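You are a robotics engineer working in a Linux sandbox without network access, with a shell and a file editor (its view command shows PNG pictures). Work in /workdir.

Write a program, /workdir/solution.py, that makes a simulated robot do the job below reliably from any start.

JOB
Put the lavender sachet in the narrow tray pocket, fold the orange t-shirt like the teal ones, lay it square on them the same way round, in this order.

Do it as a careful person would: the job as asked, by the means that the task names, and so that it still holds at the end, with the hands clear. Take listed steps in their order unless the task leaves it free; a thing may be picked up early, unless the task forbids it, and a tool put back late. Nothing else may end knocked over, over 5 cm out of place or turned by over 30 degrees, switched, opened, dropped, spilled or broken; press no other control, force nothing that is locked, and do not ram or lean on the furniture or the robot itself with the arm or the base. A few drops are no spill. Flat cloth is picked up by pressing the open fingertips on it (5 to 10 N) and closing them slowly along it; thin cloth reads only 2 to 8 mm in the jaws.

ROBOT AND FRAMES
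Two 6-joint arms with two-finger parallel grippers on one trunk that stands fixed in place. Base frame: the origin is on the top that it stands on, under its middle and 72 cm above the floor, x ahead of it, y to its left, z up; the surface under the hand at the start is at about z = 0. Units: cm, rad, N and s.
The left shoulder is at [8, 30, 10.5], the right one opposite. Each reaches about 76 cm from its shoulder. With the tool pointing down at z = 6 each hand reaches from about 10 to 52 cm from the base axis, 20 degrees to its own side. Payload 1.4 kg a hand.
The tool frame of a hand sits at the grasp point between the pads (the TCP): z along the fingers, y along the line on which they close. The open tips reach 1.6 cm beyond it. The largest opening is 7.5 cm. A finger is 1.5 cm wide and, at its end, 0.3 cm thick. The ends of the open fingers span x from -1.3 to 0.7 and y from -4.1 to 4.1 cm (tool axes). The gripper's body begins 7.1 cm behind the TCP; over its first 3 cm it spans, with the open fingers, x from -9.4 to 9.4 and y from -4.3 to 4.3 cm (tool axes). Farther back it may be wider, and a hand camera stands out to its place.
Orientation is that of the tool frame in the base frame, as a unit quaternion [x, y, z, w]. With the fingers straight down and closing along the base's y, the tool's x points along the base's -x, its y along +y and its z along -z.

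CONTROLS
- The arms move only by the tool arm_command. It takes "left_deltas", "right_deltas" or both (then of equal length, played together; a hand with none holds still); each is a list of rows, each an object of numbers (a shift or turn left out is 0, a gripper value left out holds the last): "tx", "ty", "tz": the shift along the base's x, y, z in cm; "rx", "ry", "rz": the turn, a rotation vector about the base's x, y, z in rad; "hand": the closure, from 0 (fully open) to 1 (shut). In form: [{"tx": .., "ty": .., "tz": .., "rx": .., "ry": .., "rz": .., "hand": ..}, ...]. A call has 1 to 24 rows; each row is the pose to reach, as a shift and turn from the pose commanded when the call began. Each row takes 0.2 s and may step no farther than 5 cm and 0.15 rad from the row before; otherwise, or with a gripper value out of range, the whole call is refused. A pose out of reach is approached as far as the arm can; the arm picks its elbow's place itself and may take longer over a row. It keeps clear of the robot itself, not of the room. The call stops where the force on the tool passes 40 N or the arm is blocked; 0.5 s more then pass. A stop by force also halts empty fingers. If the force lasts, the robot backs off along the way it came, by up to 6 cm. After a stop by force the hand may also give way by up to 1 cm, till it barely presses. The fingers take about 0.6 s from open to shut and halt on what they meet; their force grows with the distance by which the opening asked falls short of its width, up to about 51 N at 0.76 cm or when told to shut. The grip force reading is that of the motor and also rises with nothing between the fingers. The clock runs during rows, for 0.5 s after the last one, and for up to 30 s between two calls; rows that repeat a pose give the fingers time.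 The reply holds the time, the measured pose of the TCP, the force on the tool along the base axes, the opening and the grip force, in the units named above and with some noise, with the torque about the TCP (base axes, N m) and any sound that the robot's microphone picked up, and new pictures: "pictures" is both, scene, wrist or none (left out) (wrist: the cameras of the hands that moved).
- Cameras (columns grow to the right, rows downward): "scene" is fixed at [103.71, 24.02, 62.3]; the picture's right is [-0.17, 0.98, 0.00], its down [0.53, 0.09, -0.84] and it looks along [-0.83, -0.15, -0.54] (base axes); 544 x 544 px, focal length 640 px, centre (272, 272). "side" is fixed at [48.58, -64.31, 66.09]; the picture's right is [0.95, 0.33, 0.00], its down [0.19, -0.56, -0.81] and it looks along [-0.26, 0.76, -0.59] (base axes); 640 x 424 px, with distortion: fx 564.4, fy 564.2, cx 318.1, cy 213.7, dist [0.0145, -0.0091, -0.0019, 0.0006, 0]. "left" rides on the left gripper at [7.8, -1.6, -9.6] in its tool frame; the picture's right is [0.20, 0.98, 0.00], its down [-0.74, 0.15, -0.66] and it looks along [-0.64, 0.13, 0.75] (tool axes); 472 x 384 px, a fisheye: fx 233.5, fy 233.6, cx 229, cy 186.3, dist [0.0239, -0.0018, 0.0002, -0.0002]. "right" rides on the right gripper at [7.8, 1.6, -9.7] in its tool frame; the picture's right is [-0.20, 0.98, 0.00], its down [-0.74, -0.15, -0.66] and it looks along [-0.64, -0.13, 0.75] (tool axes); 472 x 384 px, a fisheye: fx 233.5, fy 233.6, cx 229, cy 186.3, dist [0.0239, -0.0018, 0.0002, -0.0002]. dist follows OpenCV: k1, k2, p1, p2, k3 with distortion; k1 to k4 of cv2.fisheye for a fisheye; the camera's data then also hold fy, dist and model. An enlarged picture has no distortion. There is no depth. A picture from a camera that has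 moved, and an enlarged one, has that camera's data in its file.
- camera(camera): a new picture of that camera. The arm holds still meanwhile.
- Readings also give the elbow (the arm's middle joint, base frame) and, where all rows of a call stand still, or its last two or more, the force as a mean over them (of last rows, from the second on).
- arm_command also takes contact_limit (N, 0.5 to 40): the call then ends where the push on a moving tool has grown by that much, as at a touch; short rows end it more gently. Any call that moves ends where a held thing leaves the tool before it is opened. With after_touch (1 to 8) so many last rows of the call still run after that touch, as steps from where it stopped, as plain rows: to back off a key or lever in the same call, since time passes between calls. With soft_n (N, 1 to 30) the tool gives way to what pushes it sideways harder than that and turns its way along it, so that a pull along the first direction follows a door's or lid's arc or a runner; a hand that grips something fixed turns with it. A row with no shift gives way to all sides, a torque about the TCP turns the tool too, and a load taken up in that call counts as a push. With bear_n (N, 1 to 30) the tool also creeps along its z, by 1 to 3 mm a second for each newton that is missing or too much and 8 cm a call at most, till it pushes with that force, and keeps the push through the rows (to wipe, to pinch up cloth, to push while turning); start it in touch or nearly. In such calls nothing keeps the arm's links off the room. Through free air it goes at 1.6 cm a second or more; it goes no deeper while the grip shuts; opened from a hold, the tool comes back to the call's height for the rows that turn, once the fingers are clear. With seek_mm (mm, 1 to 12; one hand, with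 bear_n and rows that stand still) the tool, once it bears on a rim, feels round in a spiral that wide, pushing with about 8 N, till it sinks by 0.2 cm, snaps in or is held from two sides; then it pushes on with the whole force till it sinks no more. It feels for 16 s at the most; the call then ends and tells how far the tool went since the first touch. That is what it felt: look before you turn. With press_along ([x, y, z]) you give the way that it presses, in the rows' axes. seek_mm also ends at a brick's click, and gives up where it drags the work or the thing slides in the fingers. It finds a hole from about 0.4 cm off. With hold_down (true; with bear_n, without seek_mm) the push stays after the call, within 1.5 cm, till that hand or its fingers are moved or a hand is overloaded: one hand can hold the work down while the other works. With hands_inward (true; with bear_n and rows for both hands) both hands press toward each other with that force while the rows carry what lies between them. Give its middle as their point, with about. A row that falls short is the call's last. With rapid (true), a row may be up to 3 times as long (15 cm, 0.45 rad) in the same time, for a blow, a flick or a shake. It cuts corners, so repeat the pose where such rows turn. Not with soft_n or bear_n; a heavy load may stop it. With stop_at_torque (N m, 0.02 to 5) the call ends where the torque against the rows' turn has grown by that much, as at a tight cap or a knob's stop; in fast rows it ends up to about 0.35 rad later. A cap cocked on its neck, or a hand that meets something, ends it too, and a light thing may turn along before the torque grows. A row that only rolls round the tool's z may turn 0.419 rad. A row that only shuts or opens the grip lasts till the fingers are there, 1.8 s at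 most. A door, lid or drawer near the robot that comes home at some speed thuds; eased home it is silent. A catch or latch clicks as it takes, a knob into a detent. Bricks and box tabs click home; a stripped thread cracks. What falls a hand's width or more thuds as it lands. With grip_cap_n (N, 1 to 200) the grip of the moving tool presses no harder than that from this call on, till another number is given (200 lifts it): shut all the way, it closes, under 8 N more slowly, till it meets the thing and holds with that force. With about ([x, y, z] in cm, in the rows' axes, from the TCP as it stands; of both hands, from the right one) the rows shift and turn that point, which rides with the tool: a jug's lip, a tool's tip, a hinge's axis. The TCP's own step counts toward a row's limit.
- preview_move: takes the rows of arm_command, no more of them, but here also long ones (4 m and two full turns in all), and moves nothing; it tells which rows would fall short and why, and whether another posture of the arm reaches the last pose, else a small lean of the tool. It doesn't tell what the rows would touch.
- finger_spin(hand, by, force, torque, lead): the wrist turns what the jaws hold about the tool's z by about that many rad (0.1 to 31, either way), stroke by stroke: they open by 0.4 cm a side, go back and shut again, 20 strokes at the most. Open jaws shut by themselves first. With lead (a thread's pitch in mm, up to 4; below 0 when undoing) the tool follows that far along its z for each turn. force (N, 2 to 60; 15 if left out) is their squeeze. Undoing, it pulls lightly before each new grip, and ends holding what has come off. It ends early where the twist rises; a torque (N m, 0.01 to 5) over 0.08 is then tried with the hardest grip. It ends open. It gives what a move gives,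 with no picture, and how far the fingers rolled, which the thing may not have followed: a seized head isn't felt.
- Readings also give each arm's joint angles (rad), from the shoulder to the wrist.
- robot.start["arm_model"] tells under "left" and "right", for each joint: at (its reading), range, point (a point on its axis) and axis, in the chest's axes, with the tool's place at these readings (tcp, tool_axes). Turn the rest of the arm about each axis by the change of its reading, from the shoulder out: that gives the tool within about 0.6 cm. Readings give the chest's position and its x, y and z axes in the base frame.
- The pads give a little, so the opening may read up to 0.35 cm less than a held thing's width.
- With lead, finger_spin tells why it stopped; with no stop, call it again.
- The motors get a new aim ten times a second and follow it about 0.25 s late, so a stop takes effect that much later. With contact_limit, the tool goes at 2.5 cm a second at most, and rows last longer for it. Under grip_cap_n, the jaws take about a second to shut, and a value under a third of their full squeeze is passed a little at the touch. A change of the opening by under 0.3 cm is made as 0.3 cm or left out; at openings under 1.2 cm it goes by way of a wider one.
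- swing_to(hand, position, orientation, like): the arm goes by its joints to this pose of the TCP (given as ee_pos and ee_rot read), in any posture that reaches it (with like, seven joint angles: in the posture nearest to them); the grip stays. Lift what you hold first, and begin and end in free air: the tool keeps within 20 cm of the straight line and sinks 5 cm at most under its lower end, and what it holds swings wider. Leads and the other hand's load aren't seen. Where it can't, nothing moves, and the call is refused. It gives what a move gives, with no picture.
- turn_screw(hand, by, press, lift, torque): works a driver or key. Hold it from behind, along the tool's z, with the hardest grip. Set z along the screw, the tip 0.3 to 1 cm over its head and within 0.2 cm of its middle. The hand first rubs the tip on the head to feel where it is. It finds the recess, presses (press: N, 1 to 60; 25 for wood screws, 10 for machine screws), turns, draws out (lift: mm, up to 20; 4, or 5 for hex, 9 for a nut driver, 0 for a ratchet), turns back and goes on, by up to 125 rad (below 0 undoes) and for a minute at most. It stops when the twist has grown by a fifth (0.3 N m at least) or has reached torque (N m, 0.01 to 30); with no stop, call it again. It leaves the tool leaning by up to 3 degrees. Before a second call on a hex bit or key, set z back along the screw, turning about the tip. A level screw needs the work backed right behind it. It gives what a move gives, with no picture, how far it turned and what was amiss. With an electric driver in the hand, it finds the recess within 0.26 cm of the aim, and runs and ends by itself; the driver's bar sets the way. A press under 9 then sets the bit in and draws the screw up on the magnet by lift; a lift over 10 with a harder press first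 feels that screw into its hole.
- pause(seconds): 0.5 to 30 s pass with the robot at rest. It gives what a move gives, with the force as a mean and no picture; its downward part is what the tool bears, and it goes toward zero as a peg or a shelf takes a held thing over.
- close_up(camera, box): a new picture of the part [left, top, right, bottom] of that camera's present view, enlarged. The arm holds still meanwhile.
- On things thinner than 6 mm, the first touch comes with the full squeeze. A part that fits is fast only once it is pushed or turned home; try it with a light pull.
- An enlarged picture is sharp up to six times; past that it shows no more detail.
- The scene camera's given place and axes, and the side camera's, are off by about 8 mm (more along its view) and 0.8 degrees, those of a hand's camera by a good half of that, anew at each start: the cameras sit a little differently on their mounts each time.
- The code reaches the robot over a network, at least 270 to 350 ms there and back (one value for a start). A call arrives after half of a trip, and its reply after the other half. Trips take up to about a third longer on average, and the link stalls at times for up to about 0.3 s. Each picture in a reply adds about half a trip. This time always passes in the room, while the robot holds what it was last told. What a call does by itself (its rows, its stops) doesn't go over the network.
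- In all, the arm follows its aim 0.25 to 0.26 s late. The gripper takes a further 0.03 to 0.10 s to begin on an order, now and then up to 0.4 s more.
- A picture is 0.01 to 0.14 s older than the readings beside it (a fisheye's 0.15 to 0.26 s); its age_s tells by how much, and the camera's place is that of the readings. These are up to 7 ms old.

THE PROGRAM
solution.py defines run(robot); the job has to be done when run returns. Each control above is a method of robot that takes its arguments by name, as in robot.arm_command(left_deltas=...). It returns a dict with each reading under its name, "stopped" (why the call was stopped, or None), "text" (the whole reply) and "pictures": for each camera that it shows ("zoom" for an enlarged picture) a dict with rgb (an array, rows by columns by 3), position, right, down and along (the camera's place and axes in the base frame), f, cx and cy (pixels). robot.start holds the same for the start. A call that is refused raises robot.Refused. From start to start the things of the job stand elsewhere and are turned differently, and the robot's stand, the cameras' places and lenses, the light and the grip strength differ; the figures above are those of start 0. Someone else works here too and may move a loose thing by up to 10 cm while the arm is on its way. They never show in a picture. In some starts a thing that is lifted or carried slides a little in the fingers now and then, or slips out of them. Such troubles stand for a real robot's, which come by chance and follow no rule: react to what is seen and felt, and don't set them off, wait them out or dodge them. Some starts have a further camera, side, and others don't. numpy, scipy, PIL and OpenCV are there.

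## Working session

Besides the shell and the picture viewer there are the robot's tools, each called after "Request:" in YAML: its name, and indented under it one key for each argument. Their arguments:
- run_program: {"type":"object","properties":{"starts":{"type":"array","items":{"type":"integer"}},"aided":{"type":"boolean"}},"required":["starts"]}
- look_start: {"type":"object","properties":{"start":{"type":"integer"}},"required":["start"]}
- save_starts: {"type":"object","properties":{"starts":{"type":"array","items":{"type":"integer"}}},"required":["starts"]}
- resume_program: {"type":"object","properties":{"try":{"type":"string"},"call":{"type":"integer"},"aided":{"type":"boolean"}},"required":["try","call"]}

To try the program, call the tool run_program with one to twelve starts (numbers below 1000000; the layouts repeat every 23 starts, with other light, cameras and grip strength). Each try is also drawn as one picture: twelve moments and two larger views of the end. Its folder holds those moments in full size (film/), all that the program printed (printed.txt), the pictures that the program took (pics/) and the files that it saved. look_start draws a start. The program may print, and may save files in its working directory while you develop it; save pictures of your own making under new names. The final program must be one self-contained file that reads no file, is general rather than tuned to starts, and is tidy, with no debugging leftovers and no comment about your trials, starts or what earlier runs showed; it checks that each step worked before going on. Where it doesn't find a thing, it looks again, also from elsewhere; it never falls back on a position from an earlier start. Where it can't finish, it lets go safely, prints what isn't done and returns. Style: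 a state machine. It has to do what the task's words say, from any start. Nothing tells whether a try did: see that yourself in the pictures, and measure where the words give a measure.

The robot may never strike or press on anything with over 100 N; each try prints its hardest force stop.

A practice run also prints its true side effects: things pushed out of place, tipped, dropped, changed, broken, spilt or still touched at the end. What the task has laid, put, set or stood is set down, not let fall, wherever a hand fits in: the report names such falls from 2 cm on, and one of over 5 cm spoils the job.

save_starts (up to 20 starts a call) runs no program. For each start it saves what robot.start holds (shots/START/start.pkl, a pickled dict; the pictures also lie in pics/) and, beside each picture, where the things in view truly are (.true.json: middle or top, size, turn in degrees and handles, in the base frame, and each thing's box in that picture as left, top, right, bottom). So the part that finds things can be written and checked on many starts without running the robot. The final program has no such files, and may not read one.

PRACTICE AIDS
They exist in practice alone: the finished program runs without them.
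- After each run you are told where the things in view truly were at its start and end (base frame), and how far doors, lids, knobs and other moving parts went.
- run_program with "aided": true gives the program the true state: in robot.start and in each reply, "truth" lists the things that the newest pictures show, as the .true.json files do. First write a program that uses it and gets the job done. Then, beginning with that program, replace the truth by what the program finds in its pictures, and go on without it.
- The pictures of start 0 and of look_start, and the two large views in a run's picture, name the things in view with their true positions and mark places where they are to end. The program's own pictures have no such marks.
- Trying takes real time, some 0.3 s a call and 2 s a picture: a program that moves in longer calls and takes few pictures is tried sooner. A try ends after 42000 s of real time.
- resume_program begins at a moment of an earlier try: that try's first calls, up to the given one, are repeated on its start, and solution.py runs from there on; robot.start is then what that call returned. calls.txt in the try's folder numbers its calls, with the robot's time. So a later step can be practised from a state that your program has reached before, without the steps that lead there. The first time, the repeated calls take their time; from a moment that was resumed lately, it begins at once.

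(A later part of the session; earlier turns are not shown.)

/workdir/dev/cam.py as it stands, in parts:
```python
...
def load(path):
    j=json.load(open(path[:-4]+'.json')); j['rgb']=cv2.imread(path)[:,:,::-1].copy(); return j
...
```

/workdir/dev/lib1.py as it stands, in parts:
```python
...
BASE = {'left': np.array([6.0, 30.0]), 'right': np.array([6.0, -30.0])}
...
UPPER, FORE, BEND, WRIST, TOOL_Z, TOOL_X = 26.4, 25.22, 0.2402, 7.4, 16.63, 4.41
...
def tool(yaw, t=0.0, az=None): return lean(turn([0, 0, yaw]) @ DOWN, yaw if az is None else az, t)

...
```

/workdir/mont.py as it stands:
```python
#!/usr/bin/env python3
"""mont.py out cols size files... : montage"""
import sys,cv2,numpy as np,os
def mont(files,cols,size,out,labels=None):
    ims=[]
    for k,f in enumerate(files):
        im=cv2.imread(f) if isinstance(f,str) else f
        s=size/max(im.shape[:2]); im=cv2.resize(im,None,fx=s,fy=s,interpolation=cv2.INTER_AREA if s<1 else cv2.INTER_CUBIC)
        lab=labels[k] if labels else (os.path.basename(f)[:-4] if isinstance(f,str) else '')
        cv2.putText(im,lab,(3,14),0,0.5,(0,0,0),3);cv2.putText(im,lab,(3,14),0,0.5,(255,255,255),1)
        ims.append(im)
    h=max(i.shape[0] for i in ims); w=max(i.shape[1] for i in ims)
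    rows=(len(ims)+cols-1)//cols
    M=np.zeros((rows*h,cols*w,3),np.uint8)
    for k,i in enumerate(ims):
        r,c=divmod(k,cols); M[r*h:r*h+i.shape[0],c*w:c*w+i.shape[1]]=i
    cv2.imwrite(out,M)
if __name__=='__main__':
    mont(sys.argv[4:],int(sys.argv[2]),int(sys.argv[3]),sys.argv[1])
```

```bash
cd /workdir; cat sheet.py; cat dev/cam.py; ls runs/010_start0 runs/010_start0/pics | head -120; cut -c1-260 runs/010_start0/log.txt | head -90
```

```text
import sys,glob,json,numpy as np,cv2
# sheet.py out cell kind run starts... : one row per start
out,cell,kind,run=sys.argv[1],int(sys.argv[2]),sys.argv[3],sys.argv[4]
rows=[]
for n in sys.argv[5:]:
    fs=sorted(glob.glob(f'runs/{run}_start{n}/pics/*_{kind}.png')); ims=[]
    for f in fs:
        im=cv2.imread(f); s=min(cell/im.shape[1],cell*.8/im.shape[0]); im=cv2.resize(im,None,fx=s,fy=s,interpolation=cv2.INTER_AREA)
        c=np.zeros((int(cell*.8)+1,cell,3),np.uint8); c[:im.shape[0],:im.shape[1]]=im[:c.shape[0],:cell]
        cv2.putText(c,n+':'+f.split('/')[-1][:3],(2,12),0,.45,(0,0,0),3); cv2.putText(c,n+':'+f.split('/')[-1][:3],(2,12),0,.45,(255,255,255),1); ims.append(c)
    rows.append(ims)
m=max(map(len,rows)); z=np.zeros((int(cell*.8)+1,cell,3),np.uint8)
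cv2.imwrite(out,np.vstack([np.hstack(r+[z]*(m-len(r))) for r in rows]))
import json,numpy as np,cv2
def load(path):
    j=json.load(open(path[:-4]+'.json')); j['rgb']=cv2.imread(path)[:,:,::-1].copy(); return j
def project(c,P):
    d=np.asarray(P,float)-c['position']; x,y,z=d@np.array(c['right']),d@np.array(c['down']),d@np.array(c['along'])
    k=c.get('dist'); fy=c.get('fy',c['f'])
    if k is not None and len(k)==4:
        r=np.hypot(x,y); t=np.arctan2(r,z); s=t*(1+k[0]*t**2+k[1]*t**4+k[2]*t**6+k[3]*t**8)/np.maximum(r,1e-9); x,y=x*s,y*s
    else:
        x,y=x/z,y/z
        if k is not None:
            r2=x*x+y*y; s=1+k[0]*r2+k[1]*r2**2+k[4]*r2**3; x,y=x*s+2*k[2]*x*y+k[3]*(r2+2*x*x),y*s+k[2]*(r2+2*y*y)+2*k[3]*x*y
    return np.stack([c['cx']+c['f']*x,c['cy']+fy*y],-1)
def top(c,x0,x1,y0,y1,res=10,z=0.3):
    """top view: up = +x, left = +y"""
    X,Y=np.meshgrid(np.arange(x1,x0,-1/res),np.arange(y1,y0,-1/res),indexing='ij')
    uv=project(c,np.stack([X,Y,np.full_like(X,z)],-1)).astype(np.float32)
    return cv2.remap(c['rgb'],uv[...,0],uv[...,1],cv2.INTER_LINEAR)
runs/010_start0:
calls.txt
film
film.png
log.txt
pics
printed.txt
solution.py

runs/010_start0/pics:
000_left.json
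000_left.png
000_right.json
000_right.png
000_scene.json
000_scene.png
000_side.json
000_side.png
001_left.json
001_left.png
001_scene.json
001_scene.png
006_scene.json
006_scene.png
007_left.json
007_left.png
010_scene.json
010_scene.png
011_zoom.json
011_zoom.png
012_right.json
012_right.png
015_scene.json
015_scene.png
017_left.json
017_left.png
017_right.json
017_right.png
017_scene.json
017_scene.png
018_zoom.json
018_zoom.png
019_left.json
019_left.png
019_right.json
019_right.png
022_scene.json
022_scene.png
026_left.json
026_left.png
026_scene.json
026_scene.png
027_zoom.json
027_zoom.png
029_right.json
029_right.png
029_scene.json
029_scene.png
030_zoom.json
030_zoom.png
031_left.json
031_left.png
031_right.json
031_right.png
035_left.json
035_left.png
035_scene.json
035_scene.png
036_zoom.json
036_zoom.png
038_right.json
038_right.png
038_scene.json
038_scene.png
039_zoom.json
039_zoom.png
040_left.json
040_left.png
040_right.json
040_right.png
044_left.json
044_left.png
044_right.json
044_right.png
044_scene.json
044_scene.png
045_zoom.json
045_zoom.png
046_left.json
046_left.png
047_left.json
047_left.png
047_scene.json
047_scene.png
048_scene.json
048_scene.png
049_scene.json
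049_scene.png
050_left.json
050_left.png
050_scene.json
050_scene.png
051_zoom.json
051_zoom.png
variant hem fold hemfirst anchored 0
[2.7 real 9] l cmd[51. 12. 10.] at[50.88, 12.27, 10.46] Fz-4.4 w7.5 
[5.0 real 5] l cmd[51.  12.   2.4] at[51.45, 11.94, 3.76] Fz2.7 w7.5 
[8.4 real 9] l cmd[51.  12.   2.4] at[51.2, 12.1, 2.75] Fz-0.1 w4.19 
[11.9 real 12] l cmd[47.3 30.2  2.9] at[47.26, 30.2, 3.59] Fz3.1 w4.16 
[15.8 real 11] l cmd[27.  15.5 22. ] at[27.17, 15.34, 21.79] Fz2.2 w4.88 
TRUTH start 15.8 {"name": "orange t-shirt", "centre": [28.8, -18.3, 3.2], "corners": [[19.5, -12.7, 0.2], [34.7, -29.0, 0.3], [38.2, -24.5, 0.4], [25.4, -6.0, 0.8]], "top_z": 11.1, "own_corners": [[36.7, -18.8, 0.1], [29.4, -18.7, 0.1], [25.1, -7.9, 0.1], [33.
pinch left [25.6 -9.4] closing -70 yaw 20 lean 0 shift [0. 0.]
[18.2 real 6] l cmd[25.6 -9.4 13. ] at[25.88, -9.09, 13.18] Fz-5.0 w3.98 
[22.9 real 168] l cmd[25.6 -9.4  0.7] at[25.92, -10.02, 2.2] Fz6.2 w0.3 
[26.4 real 101] l cmd[33.   9.5 30. ] at[33.21, 9.32, 29.51] Fz-1.7 w0.3 
TRUTH one 26.4 {"name": "orange t-shirt", "centre": [32.2, 2.5, 10.0], "corners": [[21.5, -8.9, 0.9], [35.4, -8.8, 1.0], [36.7, 11.1, 11.3], [28.3, 11.2, 4.4]], "top_z": 29.9, "own_corners": [[33.3, -9.6, 0.2], [30.1, 11.0, 2.5], [35.5, 10.0, 27.7], [22.8, -7.
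pinch right [23.8 -6.1] closing 46 yaw 136 lean 0 shift [0. 0.]
[31.4 real 104] r cmd[23.8 -6.1  9. ] at[23.77, -6.33, 9.0] Fz1.5 w3.96 
[35.9 real 127] r cmd[23.8 -6.1  0.7] at[24.52, -5.63, 2.08] Fz7.6 w0.28 
[41.0 real 168] l cmd[24.  15.5 40. ] at[23.96, 14.78, 39.61] Fz-7.5 w0.3 r cmd[ 24.  -26.5  40. ] at[24.26, -25.82, 39.88] Fz-6.5 w0.28 
TRUTH hang 41.0 {"name": "orange t-shirt", "centre": [24.0, -5.5, 30.9], "corners": [[21.8, 14.4, 38.7], [21.7, -24.2, 36.2], [26.7, -25.2, 39.3], [26.0, 15.3, 38.6]], "top_z": 42.6, "own_corners": [[23.5, -17.2, 9.9], [23.4, -1.5, 16.7], [26.4, 14.5, 38.9], [
[44.7 real 103] l cmd[56.  15.5  3.5] at[55.58, 14.47, 4.35] Fz2.1 w0.3 r cmd[ 56.  -26.5   3.5] at[55.62, -25.48, 4.06] Fz-2.7 w0.28 
[48.7 real 62] l cmd[27.  15.5 22. ] at[27.02, 15.63, 21.16] Fz-3.4 w2.81 r cmd[ 27.  -26.5  22. ] at[27.22, -26.16, 21.99] Fz4.4 w2.76 
TRUTH spread 48.7 {"name": "orange t-shirt", "centre": [48.9, -5.6, 1.0], "corners": [[33.0, 12.3, 0.4], [30.2, -18.2, 1.0], [59.1, -25.1, 2.6], [54.7, 16.0, 1.2]], "top_z": 4.4, "own_corners": [[30.4, -16.4, 0.2], [33.0, 12.3, 0.4], [54.7, 15.0, 0.1], [57.0, 
pinch left [34.2 10.9] closing 62 yaw -28 lean 0 shift [0. 0.]
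pinch right [ 31.8 -15.2] closing 108 yaw 18 lean 0 shift [0. 0.]
[51.5 real 6] l cmd[34.2 10.9  9. ] at[33.86, 10.96, 8.64] Fz-3.4 w3.96 r cmd[ 31.8 -15.2   9. ] at[31.27, -15.64, 9.26] Fz-2.5 w3.96 
[56.1 real 91] l cmd[34.2 10.9  0.7] at[34.29, 10.53, 1.93] Fz6.4 w0.3 r cmd[ 31.8 -15.2   0.7] at[31.79, -14.93, 1.88] Fz7.4 w0.39 
[60.5 real 104] l cmd[58.   8.5 50. ] at[57.53, 7.72, 49.85] Fz-3.3 w0.3 r cmd[ 58.  -19.5  50. ] at[57.43, -18.43, 49.92] Fz-2.7 w0.39 
TRUTH hemhang 60.5 {"name": "orange t-shirt", "centre": [60.0, -6.1, 35.5], "corners": [[56.6, 10.0, 23.2], [61.0, -24.2, 25.3], [66.3, -22.9, 30.8], [61.7, 12.6, 22.2]], "top_z": 54.2, "own_corners": [[59.1, -17.7, 47.8], [57.5, 7.2, 50.6], [57.0, 9.6, 22.7],
[65.0 real 107] l cmd[15.5  8.5  3. ] at[15.86, 7.64, 2.78] Fz-0.3 w0.3 r cmd[ 15.5 -19.5   3. ] at[15.66, -18.84, 2.99] Fz0.4 w0.39 
TRUTH laid 65.0 {"name": "orange t-shirt", "centre": [35.0, -7.0, 0.7], "corners": [[13.5, 6.5, 1.8], [13.7, -20.1, 1.1], [45.3, -27.2, 2.0], [49.0, 11.6, 0.9]], "top_z": 3.6, "own_corners": [[14.2, -19.3, 1.1], [14.3, 7.0, 1.0], [44.5, 8.6, 0.1], [45.5, -25.5
[67.1 real 84] l cmd[15.5  0.   3. ] at[15.43, 0.81, 3.99] Fz-1.7 w0.3 ['left hand out of reach, approached as far as the arm can: row 6 (row 6: the arm would meet the other arm; short by 1.2 cm and 0.017 rad)']
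[68.7 real 46] l cmd[27.  15.5 22. ] at[15.48, 0.71, 4.01] Fz0.3 w1.4 ['left hand out of reach, approached as far as the arm can: row 1 (row 1: the arm would meet the other arm; short by 0.4 cm and 0.0 rad)']
TRUTH hemfoldleft 68.7 {"name": "orange t-shirt", "centre": [34.8, -7.5, 0.7], "corners": [[13.7, 1.0, 0.2], [13.8, -20.4, 1.1], [45.3, -27.2, 2.0], [48.1, 11.8, 1.2]], "top_z": 3.6, "own_corners": [[14.3, -19.6, 1.0], [13.3, 0.4, 1.6], [43.9, 8.6, 0.1], [45.6
[70.8 real 37] r cmd[ 15.5 -11.    3. ] at[15.71, -19.11, 2.93] Fz0.6 w0.39 ['right hand out of reach, approached as far as the arm can: row 1 (row 1: the arm would meet the other arm; short by 0.9 cm and 0.017 rad)']
[72.4 real 49] r cmd[ 27.  -26.5  22. ] at[15.5, -19.31, 2.86] Fz0.0 w1.38 ['right hand out of reach, approached as far as the arm can: row 1 (row 1: the arm would meet the other arm; short by 0.5 cm and 0.0 rad)']
TRUTH hemfoldright 72.4 {"name": "orange t-shirt", "centre": [34.7, -7.5, 0.7], "corners": [[13.6, -21.3, 0.5], [45.0, -27.5, 1.1], [48.1, 11.8, 1.2], [13.7, 1.0, 0.2]], "top_z": 3.6, "own_corners": [[13.5, -19.5, 0.2], [13.3, 0.4, 1.6], [43.9, 8.6, 0.1], [45.
pinch left [42.9  7.4] closing -92 yaw -2 lean 0 shift [0. 0.]
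pinch right [ 44.6 -24.3] closing 88 yaw -2 lean 0 shift [0. 0.]
[76.3 real 59] l cmd[42.9  7.4  9. ] at[43.18, 7.29, 9.64] Fz0.8 w3.86 r cmd[ 44.6 -24.3   9. ] at[44.53, -24.5, 8.92] Fz-2.4 w4.09 
[81.2 real 118] l cmd[42.9  7.4  0.7] at[43.1, 7.22, 2.22] Fz7.1 w0.3 r cmd[ 44.6 -24.3   0.7] at[44.69, -24.63, 1.9] Fz5.1 w0.37 
[83.5 real 84] l cmd[42.5 -0.5  3.3] at[42.46, -0.44, 3.56] Fz-3.4 w0.3 
[86.8 real 99] l cmd[27.  15.5 22. ] at[27.19, 15.09, 21.71] Fz-0.8 w2.78 
TRUTH sleeveleft 86.8 {"name": "orange t-shirt", "centre": [34.8, -8.9, 0.8], "corners": [[13.2, -21.5, 0.5], [48.1, -24.5, 1.4], [53.2, 0.9, 1.0], [12.7, 4.8, 1.2]], "top_z": 4.8, "own_corners": [[14.1, -20.8, 0.2], [13.3, 3.7, 0.2], [44.8, 0.8, 1.3], [45.6, 
[91.1 real 88] r cmd[45.2 -9.   3.3] at[45.03, -9.38, 3.74] Fz-2.3 w0.37 
[94.6 real 61] r cmd[ 27.  -26.5  22. ] at[26.83, -26.37, 21.91] Fz4.1 w2.83 
TRUTH sleeveright 94.6 {"name": "orange t-shirt", "centre": [35.1, -7.0, 1.0], "corners": [[12.7, 4.8, 1.2], [15.8, -23.2, 0.8], [52.8, -16.4, 0.3], [53.2, 0.9, 1.0]], "top_z": 4.7, "own_corners": [[16.5, -23.7, 0.2], [13.3, 3.7, 0.2], [44.8, 0.8, 1.3], [46.5,
strip -1.1050057951337438 38.352720222410646 39.45772601754439 [-3.2  1.  37.7 37.4] [ 10.2 -17.7  -9.4   7.9]
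pinch left [16.3  2.7] closing -92 yaw -2 lean 0 shift [0. 0.]
pinch right [ 15.7 -13.7] closing 88 yaw -2 lean 0 shift [0. 0.]
[97.5 real 7] l cmd[16.3  2.7  9. ] at[16.51, 2.4, 9.18] Fz1.3 w4.49 r cmd[ 15.7 -13.7   9. ] at[15.87, -14.25, 9.29] Fz2.6 w4.53 
[106.7 real 372] l cmd[16.3  2.7  0.7] at[16.41, 1.79, 1.82] Fz7.6 w0.3 r cmd[ 15.7 -13.7   0.7] at[15.58, -14.22, 1.99] Fz17.9 w0.25 
[110.9 real 166] l cmd[51.9  1.3  4.3] at[51.94, 1.08, 4.93] Fz3.3 w0.3 r cmd[ 51.3 -15.1   4.3] at[51.23, -15.01, 4.96] Fz1.3 w0.23 
[114.7 real 90] l cmd[27.  15.5 22. ] at[27.01, 15.58, 21.07] Fz-6.2 w2.83 r cmd[ 27.  -26.5  22. ] at[27.18, -26.68, 21.96] Fz4.1 w2.81 
TRUTH half 114.7 {"name": "orange t-shirt", "centre": [45.7, -7.1, 1.5], "corners": [[36.6, -16.4, 2.6], [53.3, -19.1, 1.9], [52.9, 5.7, 1.8], [39.1, 4.8, 2.0]], "top_z": 4.7, "own_corners": [[45.5, -17.6, 3.7], [49.1, 2.2, 3.5], [44.9, 0.7, 1.3], [46.6, -10.3
pinch left [39.3 -5.9] closing -3 yaw -93 lean 0.2 shift [0. 0.]
[118.8 real 9] l cmd[39.3 -5.9  9. ] at[39.38, -5.65, 9.28] Fz-4.6 w5.52 
[128.5 real 160] l cmd[39.3 -5.9  0.6] at[39.96, -6.57, 1.96] Fz2.5 w0.41 
[134.2 real 92] l cmd[27.3 29.7 23.1] at[27.66, 29.17, 23.02] Fz4.2 w0.41 
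TRUTH carry 134.2 {"name": "orange t-shirt", "centre": [28.0, 27.1, 11.9], "corners": [[18.9, 24.4, 5.2], [31.9, 15.1, 2.2], [38.7, 26.0, 5.8], [23.3, 35.6, 11.1]], "top_z": 24.1, "own_corners": [[31.0, 14.9, 2.9], [35.8, 24.6, 5.3], [20.2, 23.6, 5.1], [29.2, 
[137.9 real 63] l cmd[36.5 29.9  8.3] at[36.55, 29.68, 8.79] Fz3.0 w0.41 
[142.0 real 69] l cmd[27.   4.5 25. ] at[26.69, 4.58, 24.5] Fz-5.6 w3.52 
TRUTH end 142.0 {"name": "orange t-shirt", "centre": [29.7, 28.5, 7.4], "corners": [[18.7, 24.9, 5.1], [31.8, 15.1, 1.9], [38.9, 26.0, 5.7], [25.4, 37.8, 6.3]], "top_z": 12.4, "own_corners": [[31.8, 15.1, 1.9], [35.9, 24.9, 5.3], [19.9, 23.9, 5.1], [29.1, 26.5
PILE [{"name": "folded teal t-shirt", "centre": [30.9, 29.8, 3.7], "size": [18.9, 22.9, 2.1], "yaw": 91.0, "tilt": 0, "foot_top_z": [2.7, 4.8]}, {"name": "folded teal t-shirt", "centre": [30.6, 30.1, 1.6], "size": [18.9, 22.9, 2.1], "yaw": 90.0, "tilt": 0, "fo
```

View /workdir/start0/pics/000_scene.png

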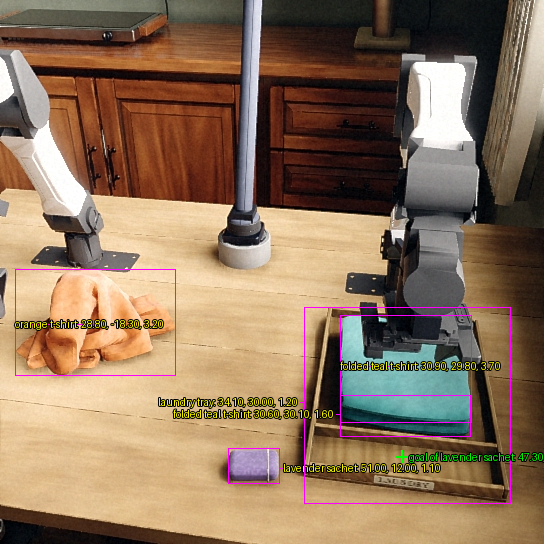

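```bash
cd /workdir; python sheet.py /tmp/a.png 230 zoom 010 1 3 4 5 6 8; python - <<'E'
import json
print(json.dumps(json.load(open('/workdir/shots/0/pics/000_scene.true.json')),indent=0)[:2500].replace('\n',' '))
E
```

```text
{ "time_s": 0.0, "things": [ { "name": "lavender sachet", "centre": [ 51.0, 12.0, 1.1 ], "size": [ 6.2, 4.0, 2.2 ], "yaw": 100.0, "tilt": 0, "foot_top_z": [ 0.0, 2.2 ], "box": [ 228, 448, 279, 483 ] }, { "name": "narrow tray pocket", "top": [ 47.3, 30.2, 0.6 ], "size": [ 22.4, 5.8 ], "yaw": 91.0 }, { "name": "orange t-shirt", "centre": [ 28.8, -18.3, 3.2 ], "corners": [ [ 19.5, -12.7, 0.2 ], [ 34.7, -29.0, 0.3 ], [ 38.2, -24.5, 0.4 ], [ 25.4, -6.0, 0.8 ] ], "top_z": 11.1, "own_corners": [ [ 36.7, -18.8, 0.1 ], [ 29.4, -18.7, 0.1 ], [ 25.1, -7.9, 0.1 ], [ 33.3, -26.6, 0.1 ] ], "lies_open": 0.21, "neck": [ 20.7, -15.1, 0.5 ], "box": [ 15, 269, 175, 375 ] }, { "name": "folded teal t-shirt", "centre": [ 30.9, 29.8, 3.7 ], "size": [ 18.9, 22.9, 2.1 ], "yaw": 91.0, "tilt": 0, "foot_top_z": [ 2.7, 4.8 ], "box": [ 340, 315, 471, 422 ] }, { "name": "laundry tray", "centre": [ 34.1, 30.0, 1.2 ], "size": [ 24.0, 33.6, 2.4 ], "yaw": 91.0, "tilt": 0, "foot_top_z": [ 0.0, 2.4 ], "box": [ 304, 307, 510, 503 ] }, { "name": "folded teal t-shirt", "centre": [ 30.6, 30.1, 1.6 ], "size": [ 18.9, 22.9, 2.1 ], "yaw": 90.0, "tilt": 0, "foot_top_z": [ 0.4, 2.8 ], "box": [ 340, 395, 470, 436 ] } ] }
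```

View /tmp/a.png

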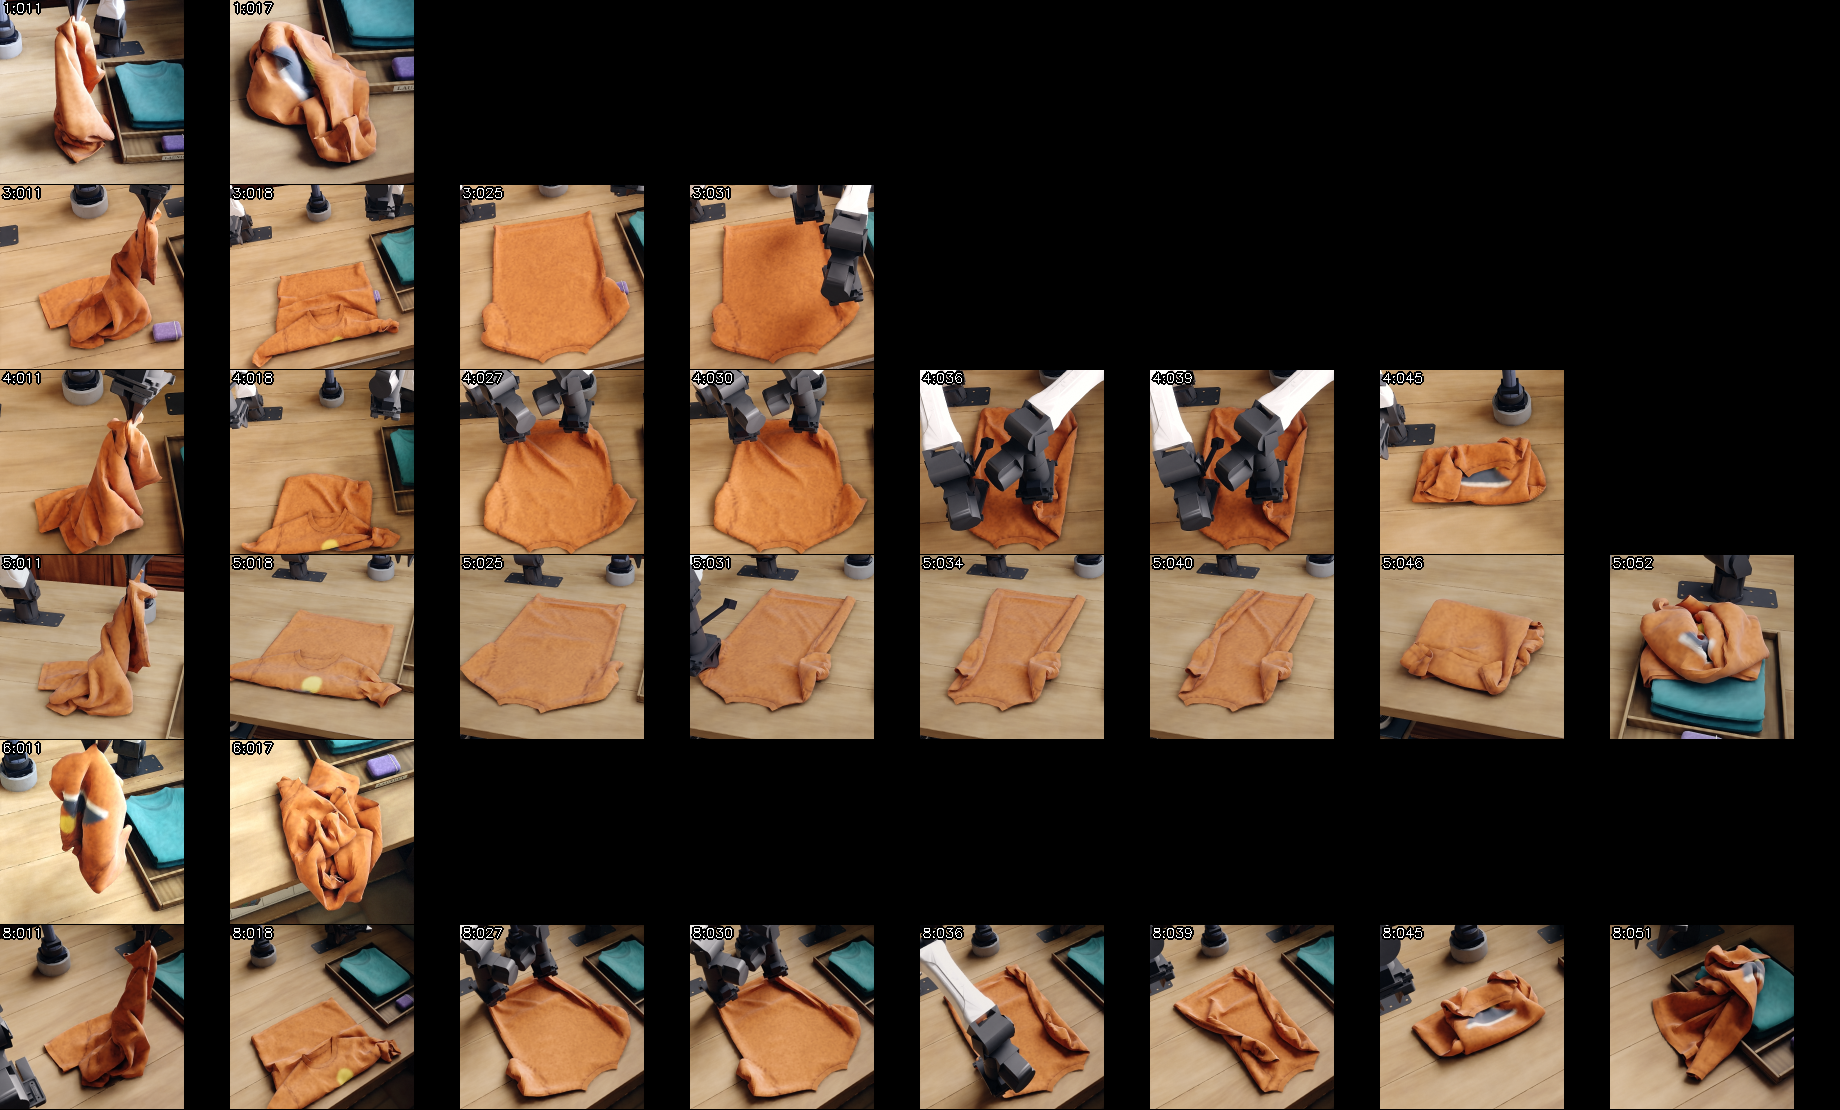

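```bash
cd /workdir; python - <<'E'
import json,numpy as np,pickle
rows=[]
for n in range(23):
    T=json.load(open(f'shots/{n}/pics/000_scene.true.json'))['things']
    pile=max((t for t in T if 'teal' in t['name']),key=lambda t:t['centre'][2]); sh=[t for t in T if 'orange' in t['name']][0]; sa=[t for t in T if 'sachet' in t['name']][0]
    c=np.array(pile['centre'][:2]); a=np.radians(pile['yaw']-90); u=np.array([np.cos(a),np.sin(a)]); v=np.array([-u[1],u[0]])
    Ln=c-11*u+8*v; Rf=c+9.5*u-8*v
    rows.append((c[1],n,c[0],pile['yaw'],np.linalg.norm(Ln-[6,30]),np.linalg.norm(Rf-[6,-30]),sh['centre'][:2],sa['centre'][:2],sa['yaw'],len([t for t in T if 'teal' in t['name']])))
for r in sorted(rows): print('start %2d pile x %.1f y %.1f yaw %.0f  left near r %.1f right far r %.1f'%(r[1],r[2],r[0],r[3],r[4],r[5]),r[6:])
s=pickle.load(open('shots/0/start.pkl','rb')); print(json.dumps(s['arm_model']['left']))
E
```

```text
start  9 pile x 30.9 y 18.8 yaw 90  left near r 14.3 right far r 53.4 ([28.9, -26.2], [50.7, 0.3], 107.0, 2)
start 21 pile x 30.9 y 18.8 yaw 90  left near r 14.3 right far r 53.4 ([29.0, -26.8], [48.2, -0.9], 100.0, 2)
start 22 pile x 28.9 y 20.2 yaw 95  left near r 11.6 right far r 54.3 ([37.5, -30.7], [50.1, 0.7], 96.0, 2)
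start  2 pile x 31.2 y 20.6 yaw 92  left near r 14.0 right far r 55.4 ([36.3, -31.3], [51.3, 0.7], 85.0, 2)
start  7 pile x 31.2 y 20.8 yaw 89  left near r 14.4 right far r 54.9 ([31.1, -24.9], [48.4, 1.8], 126.0, 2)
start 16 pile x 35.9 y 23.8 yaw 90  left near r 19.0 right far r 60.4 ([32.4, -23.5], [53.4, 6.6], 94.0, 2)
start 18 pile x 26.4 y 25.0 yaw 94  left near r 9.1 right far r 56.6 ([27.0, -21.6], [45.3, 6.3], 111.0, 2)
start 10 pile x 33.5 y 25.1 yaw 88  left near r 17.1 right far r 59.5 ([32.9, -22.5], [53.1, 7.5], 98.0, 2)
start  5 pile x 33.4 y 26.1 yaw 88  left near r 17.3 right far r 60.2 ([36.6, -24.0], [53.4, 8.0], 92.0, 2)
start 11 pile x 29.5 y 29.5 yaw 89  left near r 14.8 right far r 61.0 ([39.3, -13.7], [51.2, 10.9], 106.0, 2)
start  0 pile x 30.9 y 29.8 yaw 91  left near r 15.7 right far r 62.4 ([28.8, -18.3], [51.0, 12.0], 100.0, 2)
start  8 pile x 30.3 y 29.8 yaw 92  left near r 15.0 right far r 62.3 ([35.1, -21.3], [49.2, 10.2], 106.0, 2)
start  3 pile x 30.4 y 29.9 yaw 94  left near r 14.7 right far r 62.9 ([37.5, -20.8], [48.7, 11.8], 84.0, 2)
start  6 pile x 30.0 y 30.0 yaw 90  left near r 15.3 right far r 61.9 ([30.8, -14.8], [50.8, 12.0], 87.0, 2)
start  4 pile x 30.5 y 30.1 yaw 92  left near r 15.3 right far r 62.6 ([31.5, -18.8], [48.6, 10.5], 80.0, 2)
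start 14 pile x 28.7 y 35.4 yaw 91  left near r 17.6 right far r 66.0 ([34.5, -16.4], [48.5, 13.9], 78.0, 2)
start  1 pile x 28.3 y 35.9 yaw 84  left near r 19.3 right far r 64.8 ([34.2, -14.9], [50.2, 17.1], 96.0, 2)
start 13 pile x 25.9 y 38.8 yaw 90  left near r 19.0 right far r 67.5 ([35.0, -5.0], [45.9, 20.6], 111.0, 2)
start 17 pile x 28.8 y 39.7 yaw 88  left near r 21.7 right far r 69.2 ([36.8, -9.8], [51.4, 21.4], 90.0, 2)
start 20 pile x 28.9 y 40.2 yaw 88  left near r 22.2 right far r 69.7 ([35.1, -10.7], [50.1, 20.9], 99.0, 2)
start 12 pile x 28.7 y 40.6 yaw 90  left near r 22.0 right far r 70.4 ([38.5, -10.6], [52.0, 20.3], 111.0, 2)
start 19 pile x 30.7 y 40.7 yaw 93  left near r 22.5 right far r 72.1 ([38.6, -5.7], [52.1, 20.6], 96.0, 2)
start 15 pile x 25.6 y 44.9 yaw 90  left near r 24.5 right far r 73.0 ([35.1, -3.1], [45.1, 24.4], 85.0, 2)
{"at": [0.00803, 0.43179, 0.0, 1.30743, 1.42244, 1.56364, 0.00873], "range": [[-2.58309, 3.01942], [-1.53589, 2.05949], [0.0, 0.0], [0.03491, 3.05433], [-1.53589, 1.53589], [0.03491, 3.10669], [-2.05949, 2.05949]], "point": [[6.0, 30.0, -4.09], [8.0, 29.98, 0.0], [8.0, 29.98, 0.0], [19.05, 29.89, 23.98], [44.21, 29.69, 25.79], [48.01, 29.66, 18.31], [43.99, 29.67, 14.86]], "axis": [[0.0, 0.0, -1.0], [0.0081, 1.0, 0.0], [0.0, 0.0, 0.0], [0.0081, 1.0, 0.0], [0.0081, 1.0, 0.0], [0.9998, -0.0081, -0.0202], [0.0202, 0.007, 0.9998]], "slides": [false, false, false, false, false, false, false], "tcp": [39.32, 29.57, 1.85], "tool_axes": [[-0.9998, -0.0006, 0.0202], [-0.0007, 1.0, -0.007], [-0.0202, -0.007, -0.9998]]}
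```

```bash
cd /workdir; python mont.py /tmp/a.png 3 600 runs/010_start5/pics/025_scene.png runs/010_start5/pics/040_zoom.png runs/010_start5/pics/046_zoom.png runs/010_start4/pics/036_zoom.png runs/010_start8/pics/039_zoom.png runs/010_start0/pics/048_scene.png; ls runs/010_start5/pics | grep png | tr '\n' ' '
```

```text
000_left.png 000_right.png 000_scene.png 000_side.png 001_left.png 001_scene.png 006_scene.png 007_left.png 010_scene.png 011_zoom.png 012_right.png 015_scene.png 017_left.png 017_right.png 017_scene.png 018_zoom.png 019_left.png 019_right.png 022_scene.png 024_left.png 024_right.png 024_scene.png 025_zoom.png 026_left.png 026_right.png 030_left.png 030_scene.png 031_zoom.png 033_right.png 033_scene.png 034_zoom.png 035_right.png 039_right.png 039_scene.png 040_zoom.png 041_left.png 041_right.png 045_left.png 045_right.png 045_scene.png 046_zoom.png 047_left.png 048_left.png 048_scene.png 049_scene.png 050_scene.png 051_left.png 051_scene.png 052_zoom.png [ WARN:0@0.010] global loadsave.cpp:275 findDecoder imread_('runs/010_start5/pics/025_scene.png'): can't open/read file: check file path/integrity
Traceback (most recent call last):
  File "/workdir/mont.py", line 19, in <module>
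    mont(sys.argv[4:],int(sys.argv[2]),int(sys.argv[3]),sys.argv[1])
    ~~~~^^^^^^^^^^^^^^^^^^^^^^^^^^^^^^^^^^^^^^^^^^^^^^^^^^^^^^^^^^^^
  File "/workdir/mont.py", line 8, in mont
    s=size/max(im.shape[:2]); im=cv2.resize(im,None,fx=s,fy=s,interpolation=cv2.INTER_AREA if s<1 else cv2.INTER_CUBIC)
               ^^^^^^^^
AttributeError: 'NoneType' object has no attribute 'shape'
```

```bash
cd /workdir; python mont.py /tmp/a.png 3 560 runs/010_start5/pics/025_zoom.png runs/010_start5/pics/040_zoom.png runs/010_start5/pics/046_zoom.png runs/010_start4/pics/036_zoom.png runs/010_start8/pics/039_zoom.png runs/010_start0/pics/048_scene.png
```

```text
(no output)
```

View /tmp/a.png

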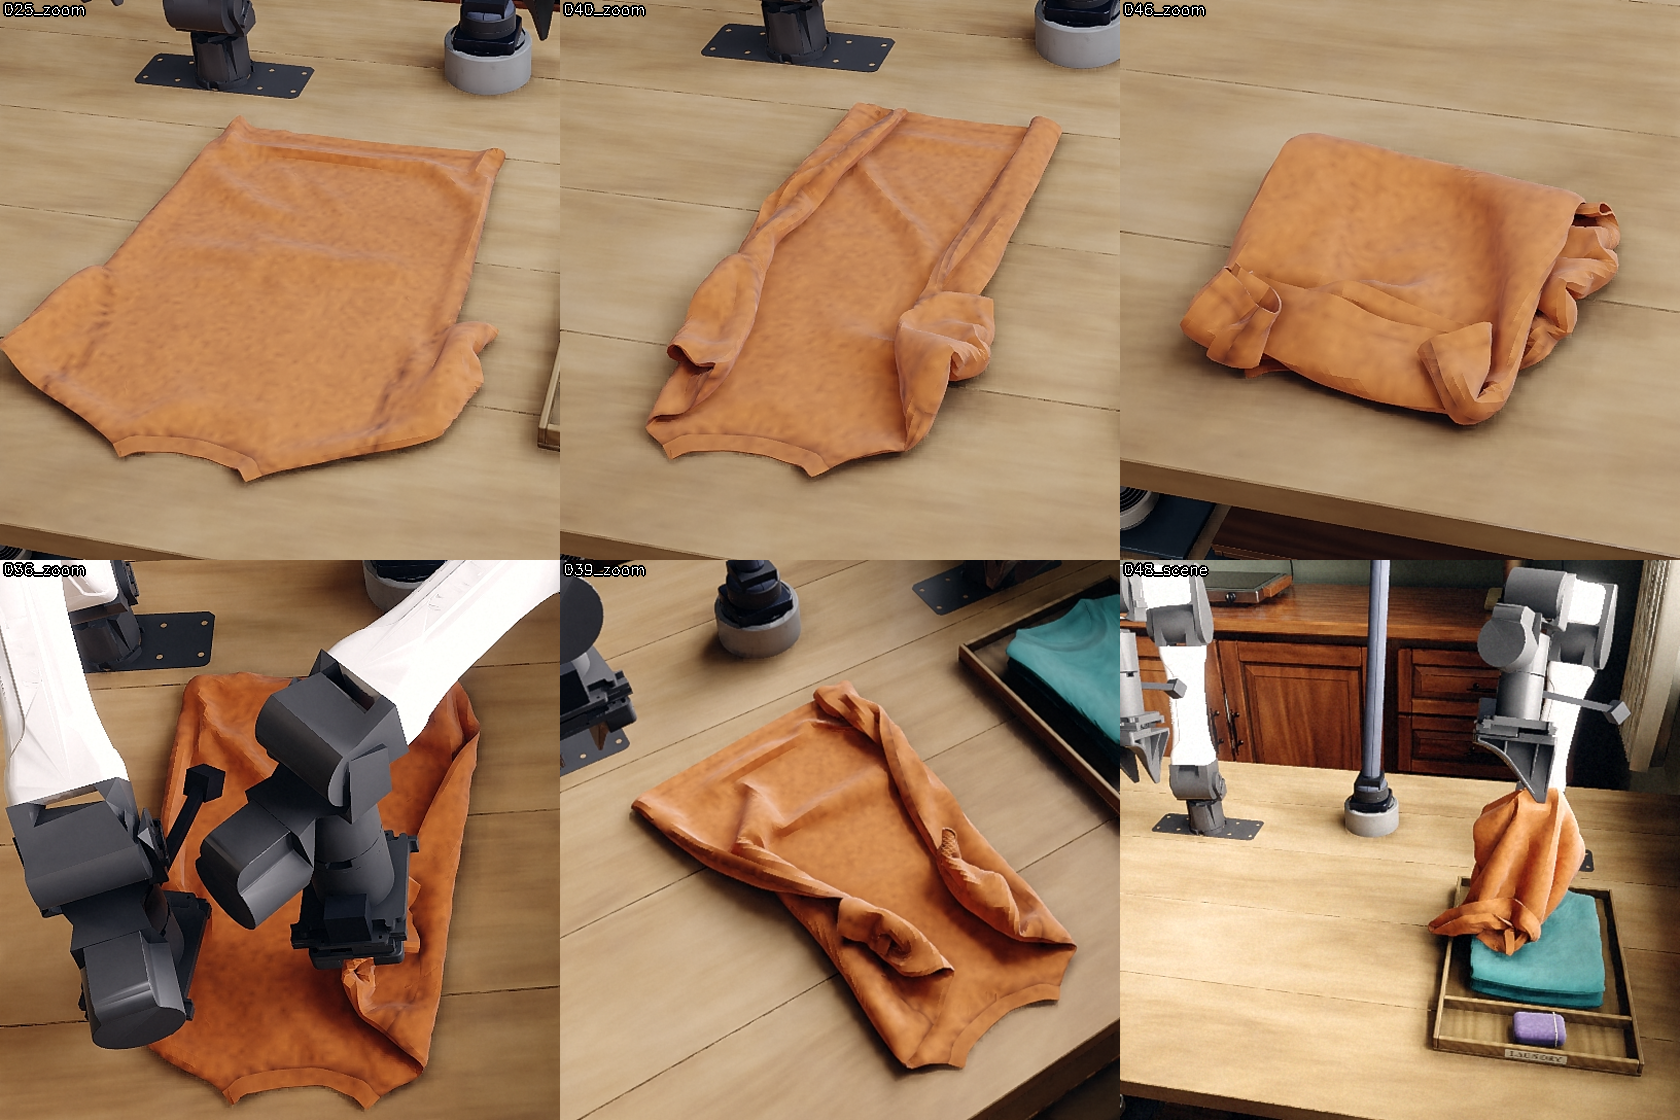

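```bash
cd /workdir; cat > /tmp/ik.py <<'E'
import numpy as np,sys
sys.path.insert(0,'/workdir/dev')
from lib1 import *
def joints_v(hand,p,R,back=False):
    w=p-TOOL_Z*R[...,2]-TOOL_X*R[...,0]
    dx,dy=w[...,0]-BASE[hand][0],w[...,1]-BASE[hand][1]
    s=-1 if back else 1
    yaw=np.arctan2(s*dy,s*dx); c,sn=np.cos(yaw),np.sin(yaw); z=R[...,2]
    side=np.arcsin(np.clip(c*z[...,1]-sn*z[...,0],-1,1))
    pitch=np.arctan2(c*z[...,0]+sn*z[...,1],z[...,2]); pitch=np.where(pitch<-1,pitch+2*np.pi,pitch)
    r=s*np.hypot(dx,dy)-WRIST*np.sin(pitch)-2; h=w[...,2]-WRIST*np.cos(pitch)-10.5
    k=(r*r+h*h-UPPER**2-FORE**2)/(2*UPPER*FORE); e=np.arccos(np.clip(k,-1,1))
    sh=np.arctan2(r,h)-np.arctan2(FORE*np.sin(e),UPPER+FORE*np.cos(e))
    x0=np.stack([np.cos(pitch)*c,np.cos(pitch)*sn,-np.sin(pitch)],-1)
    roll=np.arctan2(-(x0*R[...,1]).sum(-1),(x0*R[...,0]).sum(-1))
    q=np.stack([yaw,sh,e,pitch-sh-e-BEND,side,roll],-1)
    ok=(abs(k)<1)&(abs(yaw)<2.4)&(sh>-1.45)&(sh<2)&(e>.3)&(e<2.8)&(abs(q[...,3])<1.49)&(abs(side)<1.45)&(abs(roll)<2.0)
    return q,ok,s*np.hypot(dx,dy)
if __name__=='__main__':
  g=np.arange(-1.6,1.61,.05); LX,LY=np.meshgrid(g,g); lv=np.stack([LY.ravel(),-LX.ravel(),0*LX.ravel()],-1); Ls=Rot.from_rotvec(lv).as_matrix(); t=np.hypot(LX,LY).ravel()
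  for xy in [(15,32.2),(17.3,27.2),(19.9,26.8),(19.5,38),(17,43.4),(15,53),(17.8,48)]:
    for z in (27,20,14):
      out=[]
      for yaw in (-90,-60,-30,0,30,60,90):
        R=Ls@tool(np.radians(yaw)); best=None
        for back in (0,1):
            q,ok,rw=joints_v('left',np.array([*xy,z],float),R,back); ok&=abs(rw)>3
            if ok.any():
                i=np.argmin(np.where(ok,t,9))
                if best is None or t[i]<best[0]: best=(t[i],LX.ravel()[i],LY.ravel()[i],rw[i])
        out.append('%d:(%.2f,%.2f)rw%.0f'%(yaw,*best[1:]) if best else '%d:-'%yaw)
      print(xy,z,' '.join(out))
E
python /tmp/ik.py
```

```text
(15, 32.2) 27 -90:(0.90,-0.15)rw-4 -60:(0.90,-0.20)rw-3 -30:(1.00,-0.05)rw-3 0:(1.00,0.25)rw-3 30:(0.90,0.45)rw-3 60:(0.80,0.55)rw-3 90:(0.70,0.60)rw-3
(15, 32.2) 20 -90:(0.75,-0.25)rw-3 -60:(0.85,-0.25)rw-3 -30:(0.95,-0.15)rw-3 0:(0.55,0.05)rw4 30:(0.50,0.20)rw4 60:(0.90,0.30)rw-3 90:(0.65,0.60)rw-3
(15, 32.2) 14 -90:- -60:(0.25,0.00)rw7 -30:(0.15,0.00)rw10 0:(0.10,0.00)rw12 30:(0.10,0.00)rw12 60:(0.15,0.05)rw10 90:(0.25,0.10)rw7
(17.3, 27.2) 27 -90:(0.75,-0.75)rw-4 -60:(0.90,-0.65)rw-3 -30:(0.70,-0.20)rw4 0:(0.70,-0.15)rw4 30:(1.10,0.15)rw-3 60:(1.00,0.25)rw-3 90:(0.95,0.25)rw-3
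(17.3, 27.2) 20 -90:(0.45,-0.20)rw6 -60:(0.40,-0.15)rw8 -30:(0.40,-0.10)rw9 0:(0.40,-0.05)rw9 30:(0.45,0.00)rw8 60:(0.50,0.00)rw5 90:(0.90,0.30)rw-4
(17.3, 27.2) 14 -90:(0.10,0.00)rw12 -60:(0.00,0.00)rw15 -30:(0.00,0.00)rw16 0:(0.00,0.00)rw16 30:(0.00,0.00)rw15 60:(0.10,0.00)rw12 90:(0.20,0.00)rw8
(19.9, 26.8) 27 -90:(0.60,-0.30)rw5 -60:(0.60,-0.20)rw7 -30:(0.60,-0.20)rw8 0:(0.65,-0.05)rw8 30:(0.65,0.00)rw7 60:(0.65,0.00)rw6 90:(0.70,0.00)rw3
(19.9, 26.8) 20 -90:(0.30,-0.20)rw10 -60:(0.30,-0.10)rw12 -30:(0.30,-0.05)rw13 0:(0.30,0.00)rw14 30:(0.30,-0.05)rw13 60:(0.35,0.00)rw10 90:(0.40,0.00)rw8
(19.9, 26.8) 14 -90:(0.00,0.00)rw16 -60:(0.00,0.00)rw18 -30:(0.00,0.00)rw19 0:(0.00,0.00)rw19 30:(0.00,0.00)rw18 60:(0.00,0.00)rw16 90:(0.05,0.00)rw13
(19.5, 38) 27 -90:(0.60,0.20)rw4 -60:(0.60,0.15)rw6 -30:(0.55,0.25)rw8 0:(0.55,0.25)rw9 30:(0.50,0.30)rw10 60:(0.50,0.30)rw10 90:(0.45,0.40)rw8
(19.5, 38) 20 -90:(0.35,0.10)rw8 -60:(0.30,0.10)rw11 -30:(0.25,0.15)rw14 0:(0.25,0.10)rw15 30:(0.20,0.15)rw16 60:(0.25,0.10)rw15 90:(0.20,0.20)rw14
(19.5, 38) 14 -90:(0.05,0.00)rw13 -60:(0.00,0.00)rw16 -30:(0.00,0.00)rw18 0:(0.00,0.00)rw20 30:(0.00,0.00)rw20 60:(0.00,0.00)rw20 90:(0.00,0.00)rw18
(17, 43.4) 27 -90:(0.40,0.50)rw6 -60:(0.45,0.35)rw7 -30:(0.40,0.40)rw10 0:(0.40,0.40)rw11 30:(0.40,0.40)rw12 60:(0.30,0.45)rw13 90:(0.30,0.45)rw12
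(17, 43.4) 20 -90:(0.15,0.40)rw9 -60:(0.20,0.20)rw12 -30:(0.20,0.15)rw14 0:(0.20,0.15)rw16 30:(0.15,0.15)rw18 60:(0.15,0.15)rw18 90:(0.10,0.20)rw17
(17, 43.4) 14 -90:(-0.10,0.20)rw14 -60:(0.00,0.00)rw16 -30:(0.00,0.00)rw19 0:(0.00,0.00)rw20 30:(0.00,0.00)rw22 60:(0.00,0.00)rw22 90:(0.00,0.00)rw21
(15, 53) 27 -90:(-0.55,1.10)rw16 -60:(0.05,0.45)rw16 -30:(0.15,0.40)rw18 0:(0.15,0.40)rw20 30:(0.15,0.40)rw21 60:(0.20,0.40)rw21 90:(0.20,0.40)rw21
(15, 53) 20 -90:(-0.60,0.75)rw19 -60:(-0.05,0.20)rw20 -30:(0.00,0.15)rw22 0:(0.00,0.15)rw25 30:(0.05,0.15)rw26 60:(0.05,0.15)rw26 90:(0.05,0.15)rw26
(15, 53) 14 -90:(-0.70,0.45)rw22 -60:(-0.10,0.10)rw22 -30:(0.00,0.00)rw24 0:(0.00,0.00)rw27 30:(0.00,0.00)rw28 60:(0.00,0.00)rw29 90:(0.00,0.00)rw29
(17.8, 48) 27 -90:(0.05,0.75)rw12 -60:(0.30,0.35)rw13 -30:(0.30,0.35)rw15 0:(0.30,0.35)rw17 30:(0.25,0.40)rw18 60:(0.25,0.40)rw18 90:(0.25,0.40)rw17
(17.8, 48) 20 -90:(-0.15,0.55)rw15 -60:(0.05,0.20)rw17 -30:(0.10,0.15)rw19 0:(0.15,0.10)rw21 30:(0.15,0.10)rw23 60:(0.15,0.10)rw23 90:(0.15,0.10)rw23
(17.8, 48) 14 -90:(-0.35,0.35)rw19 -60:(0.00,0.00)rw20 -30:(0.00,0.00)rw22 0:(0.00,0.00)rw24 30:(0.00,0.00)rw26 60:(0.00,0.00)rw26 90:(0.00,0.00)rw25
```

```bash
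cd /workdir; for n in 0 3 4 5 8 10 11 12 14 20; do grep -h "TRUTH hemhang" runs/010_start$n/log.txt | python -c "
import sys,json
for l in sys.stdin:
    t=json.loads(l[l.index('{'):]); print($n,t['centre'],t['own_corners'],t.get('neck'))"; done; python mont.py /tmp/a.png 4 460 runs/010_start0/pics/022_scene.png runs/010_start4/pics/022_scene.png runs/010_start5/pics/022_scene.png runs/010_start8/pics/022_scene.png runs/010_start0/pics/018_zoom.png runs/010_start4/pics/018_zoom.png runs/010_start5/pics/018_zoom.png runs/010_start8/pics/018_zoom.png runs/010_start0/pics/015_scene.png runs/010_start4/pics/015_scene.png runs/010_start5/pics/015_scene.png runs/010_start8/pics/015_scene.png
```

```text
0 [60.0, -6.1, 35.5] [[59.1, -17.7, 47.8], [57.5, 7.2, 50.6], [57.0, 9.6, 22.7], [63.0, -22.7, 26.8]] [60.3, -5.6, 17.0]
3 [61.5, -5.3, 32.2] [[59.4, -18.3, 46.2], [58.7, 8.1, 47.5], [58.0, 10.6, 20.9], [61.8, -21.0, 19.8]] [60.4, -5.4, 13.2]
4 [60.0, -5.8, 36.7] [[59.6, -16.6, 46.8], [58.8, 5.9, 48.5], [60.2, 11.3, 24.9], [58.3, -20.9, 25.5]] [61.0, -6.3, 19.3]
5 [61.0, -11.2, 32.4] [[58.6, -22.4, 47.8], [58.2, 3.7, 48.0], [56.3, 3.8, 18.9], [61.7, -25.5, 20.7]] [61.1, -12.2, 14.0]
8 [61.3, -4.9, 32.6] [[58.9, -18.7, 46.5], [58.8, 7.5, 46.8], [60.0, 12.2, 22.9], [60.2, -19.7, 19.6]] [61.4, -4.1, 14.2]
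10 [60.8, -12.3, 36.3] [[58.8, -21.7, 42.8], [58.9, 1.2, 48.9], [58.9, 4.4, 24.1], [59.2, -29.2, 25.7]] [58.6, -13.2, 18.7]
11 [60.7, -8.5, 33.6] [[58.9, -18.5, 47.3], [56.8, 7.5, 49.0], [58.1, 6.8, 20.0], [61.9, -23.1, 23.9]] [58.8, -9.7, 15.5]
12 [60.8, 3.2, 35.1] [[59.2, -10.0, 45.7], [58.7, 15.4, 49.0], [58.4, 18.7, 23.3], [60.0, -14.0, 22.1]] [61.7, 4.3, 16.9]
14 [60.5, -1.3, 34.0] [[58.3, -13.7, 48.7], [57.2, 14.0, 48.2], [59.1, 15.8, 20.7], [59.2, -18.1, 23.8]] [61.3, -2.9, 15.5]
20 [36.6, 22.3, 2.7] [[31.7, 24.1, 1.0], [30.6, 21.6, 1.1], [56.1, 25.2, 2.4], [29.4, 24.0, 0.1]] [40.6, 24.8, 0.2]
```

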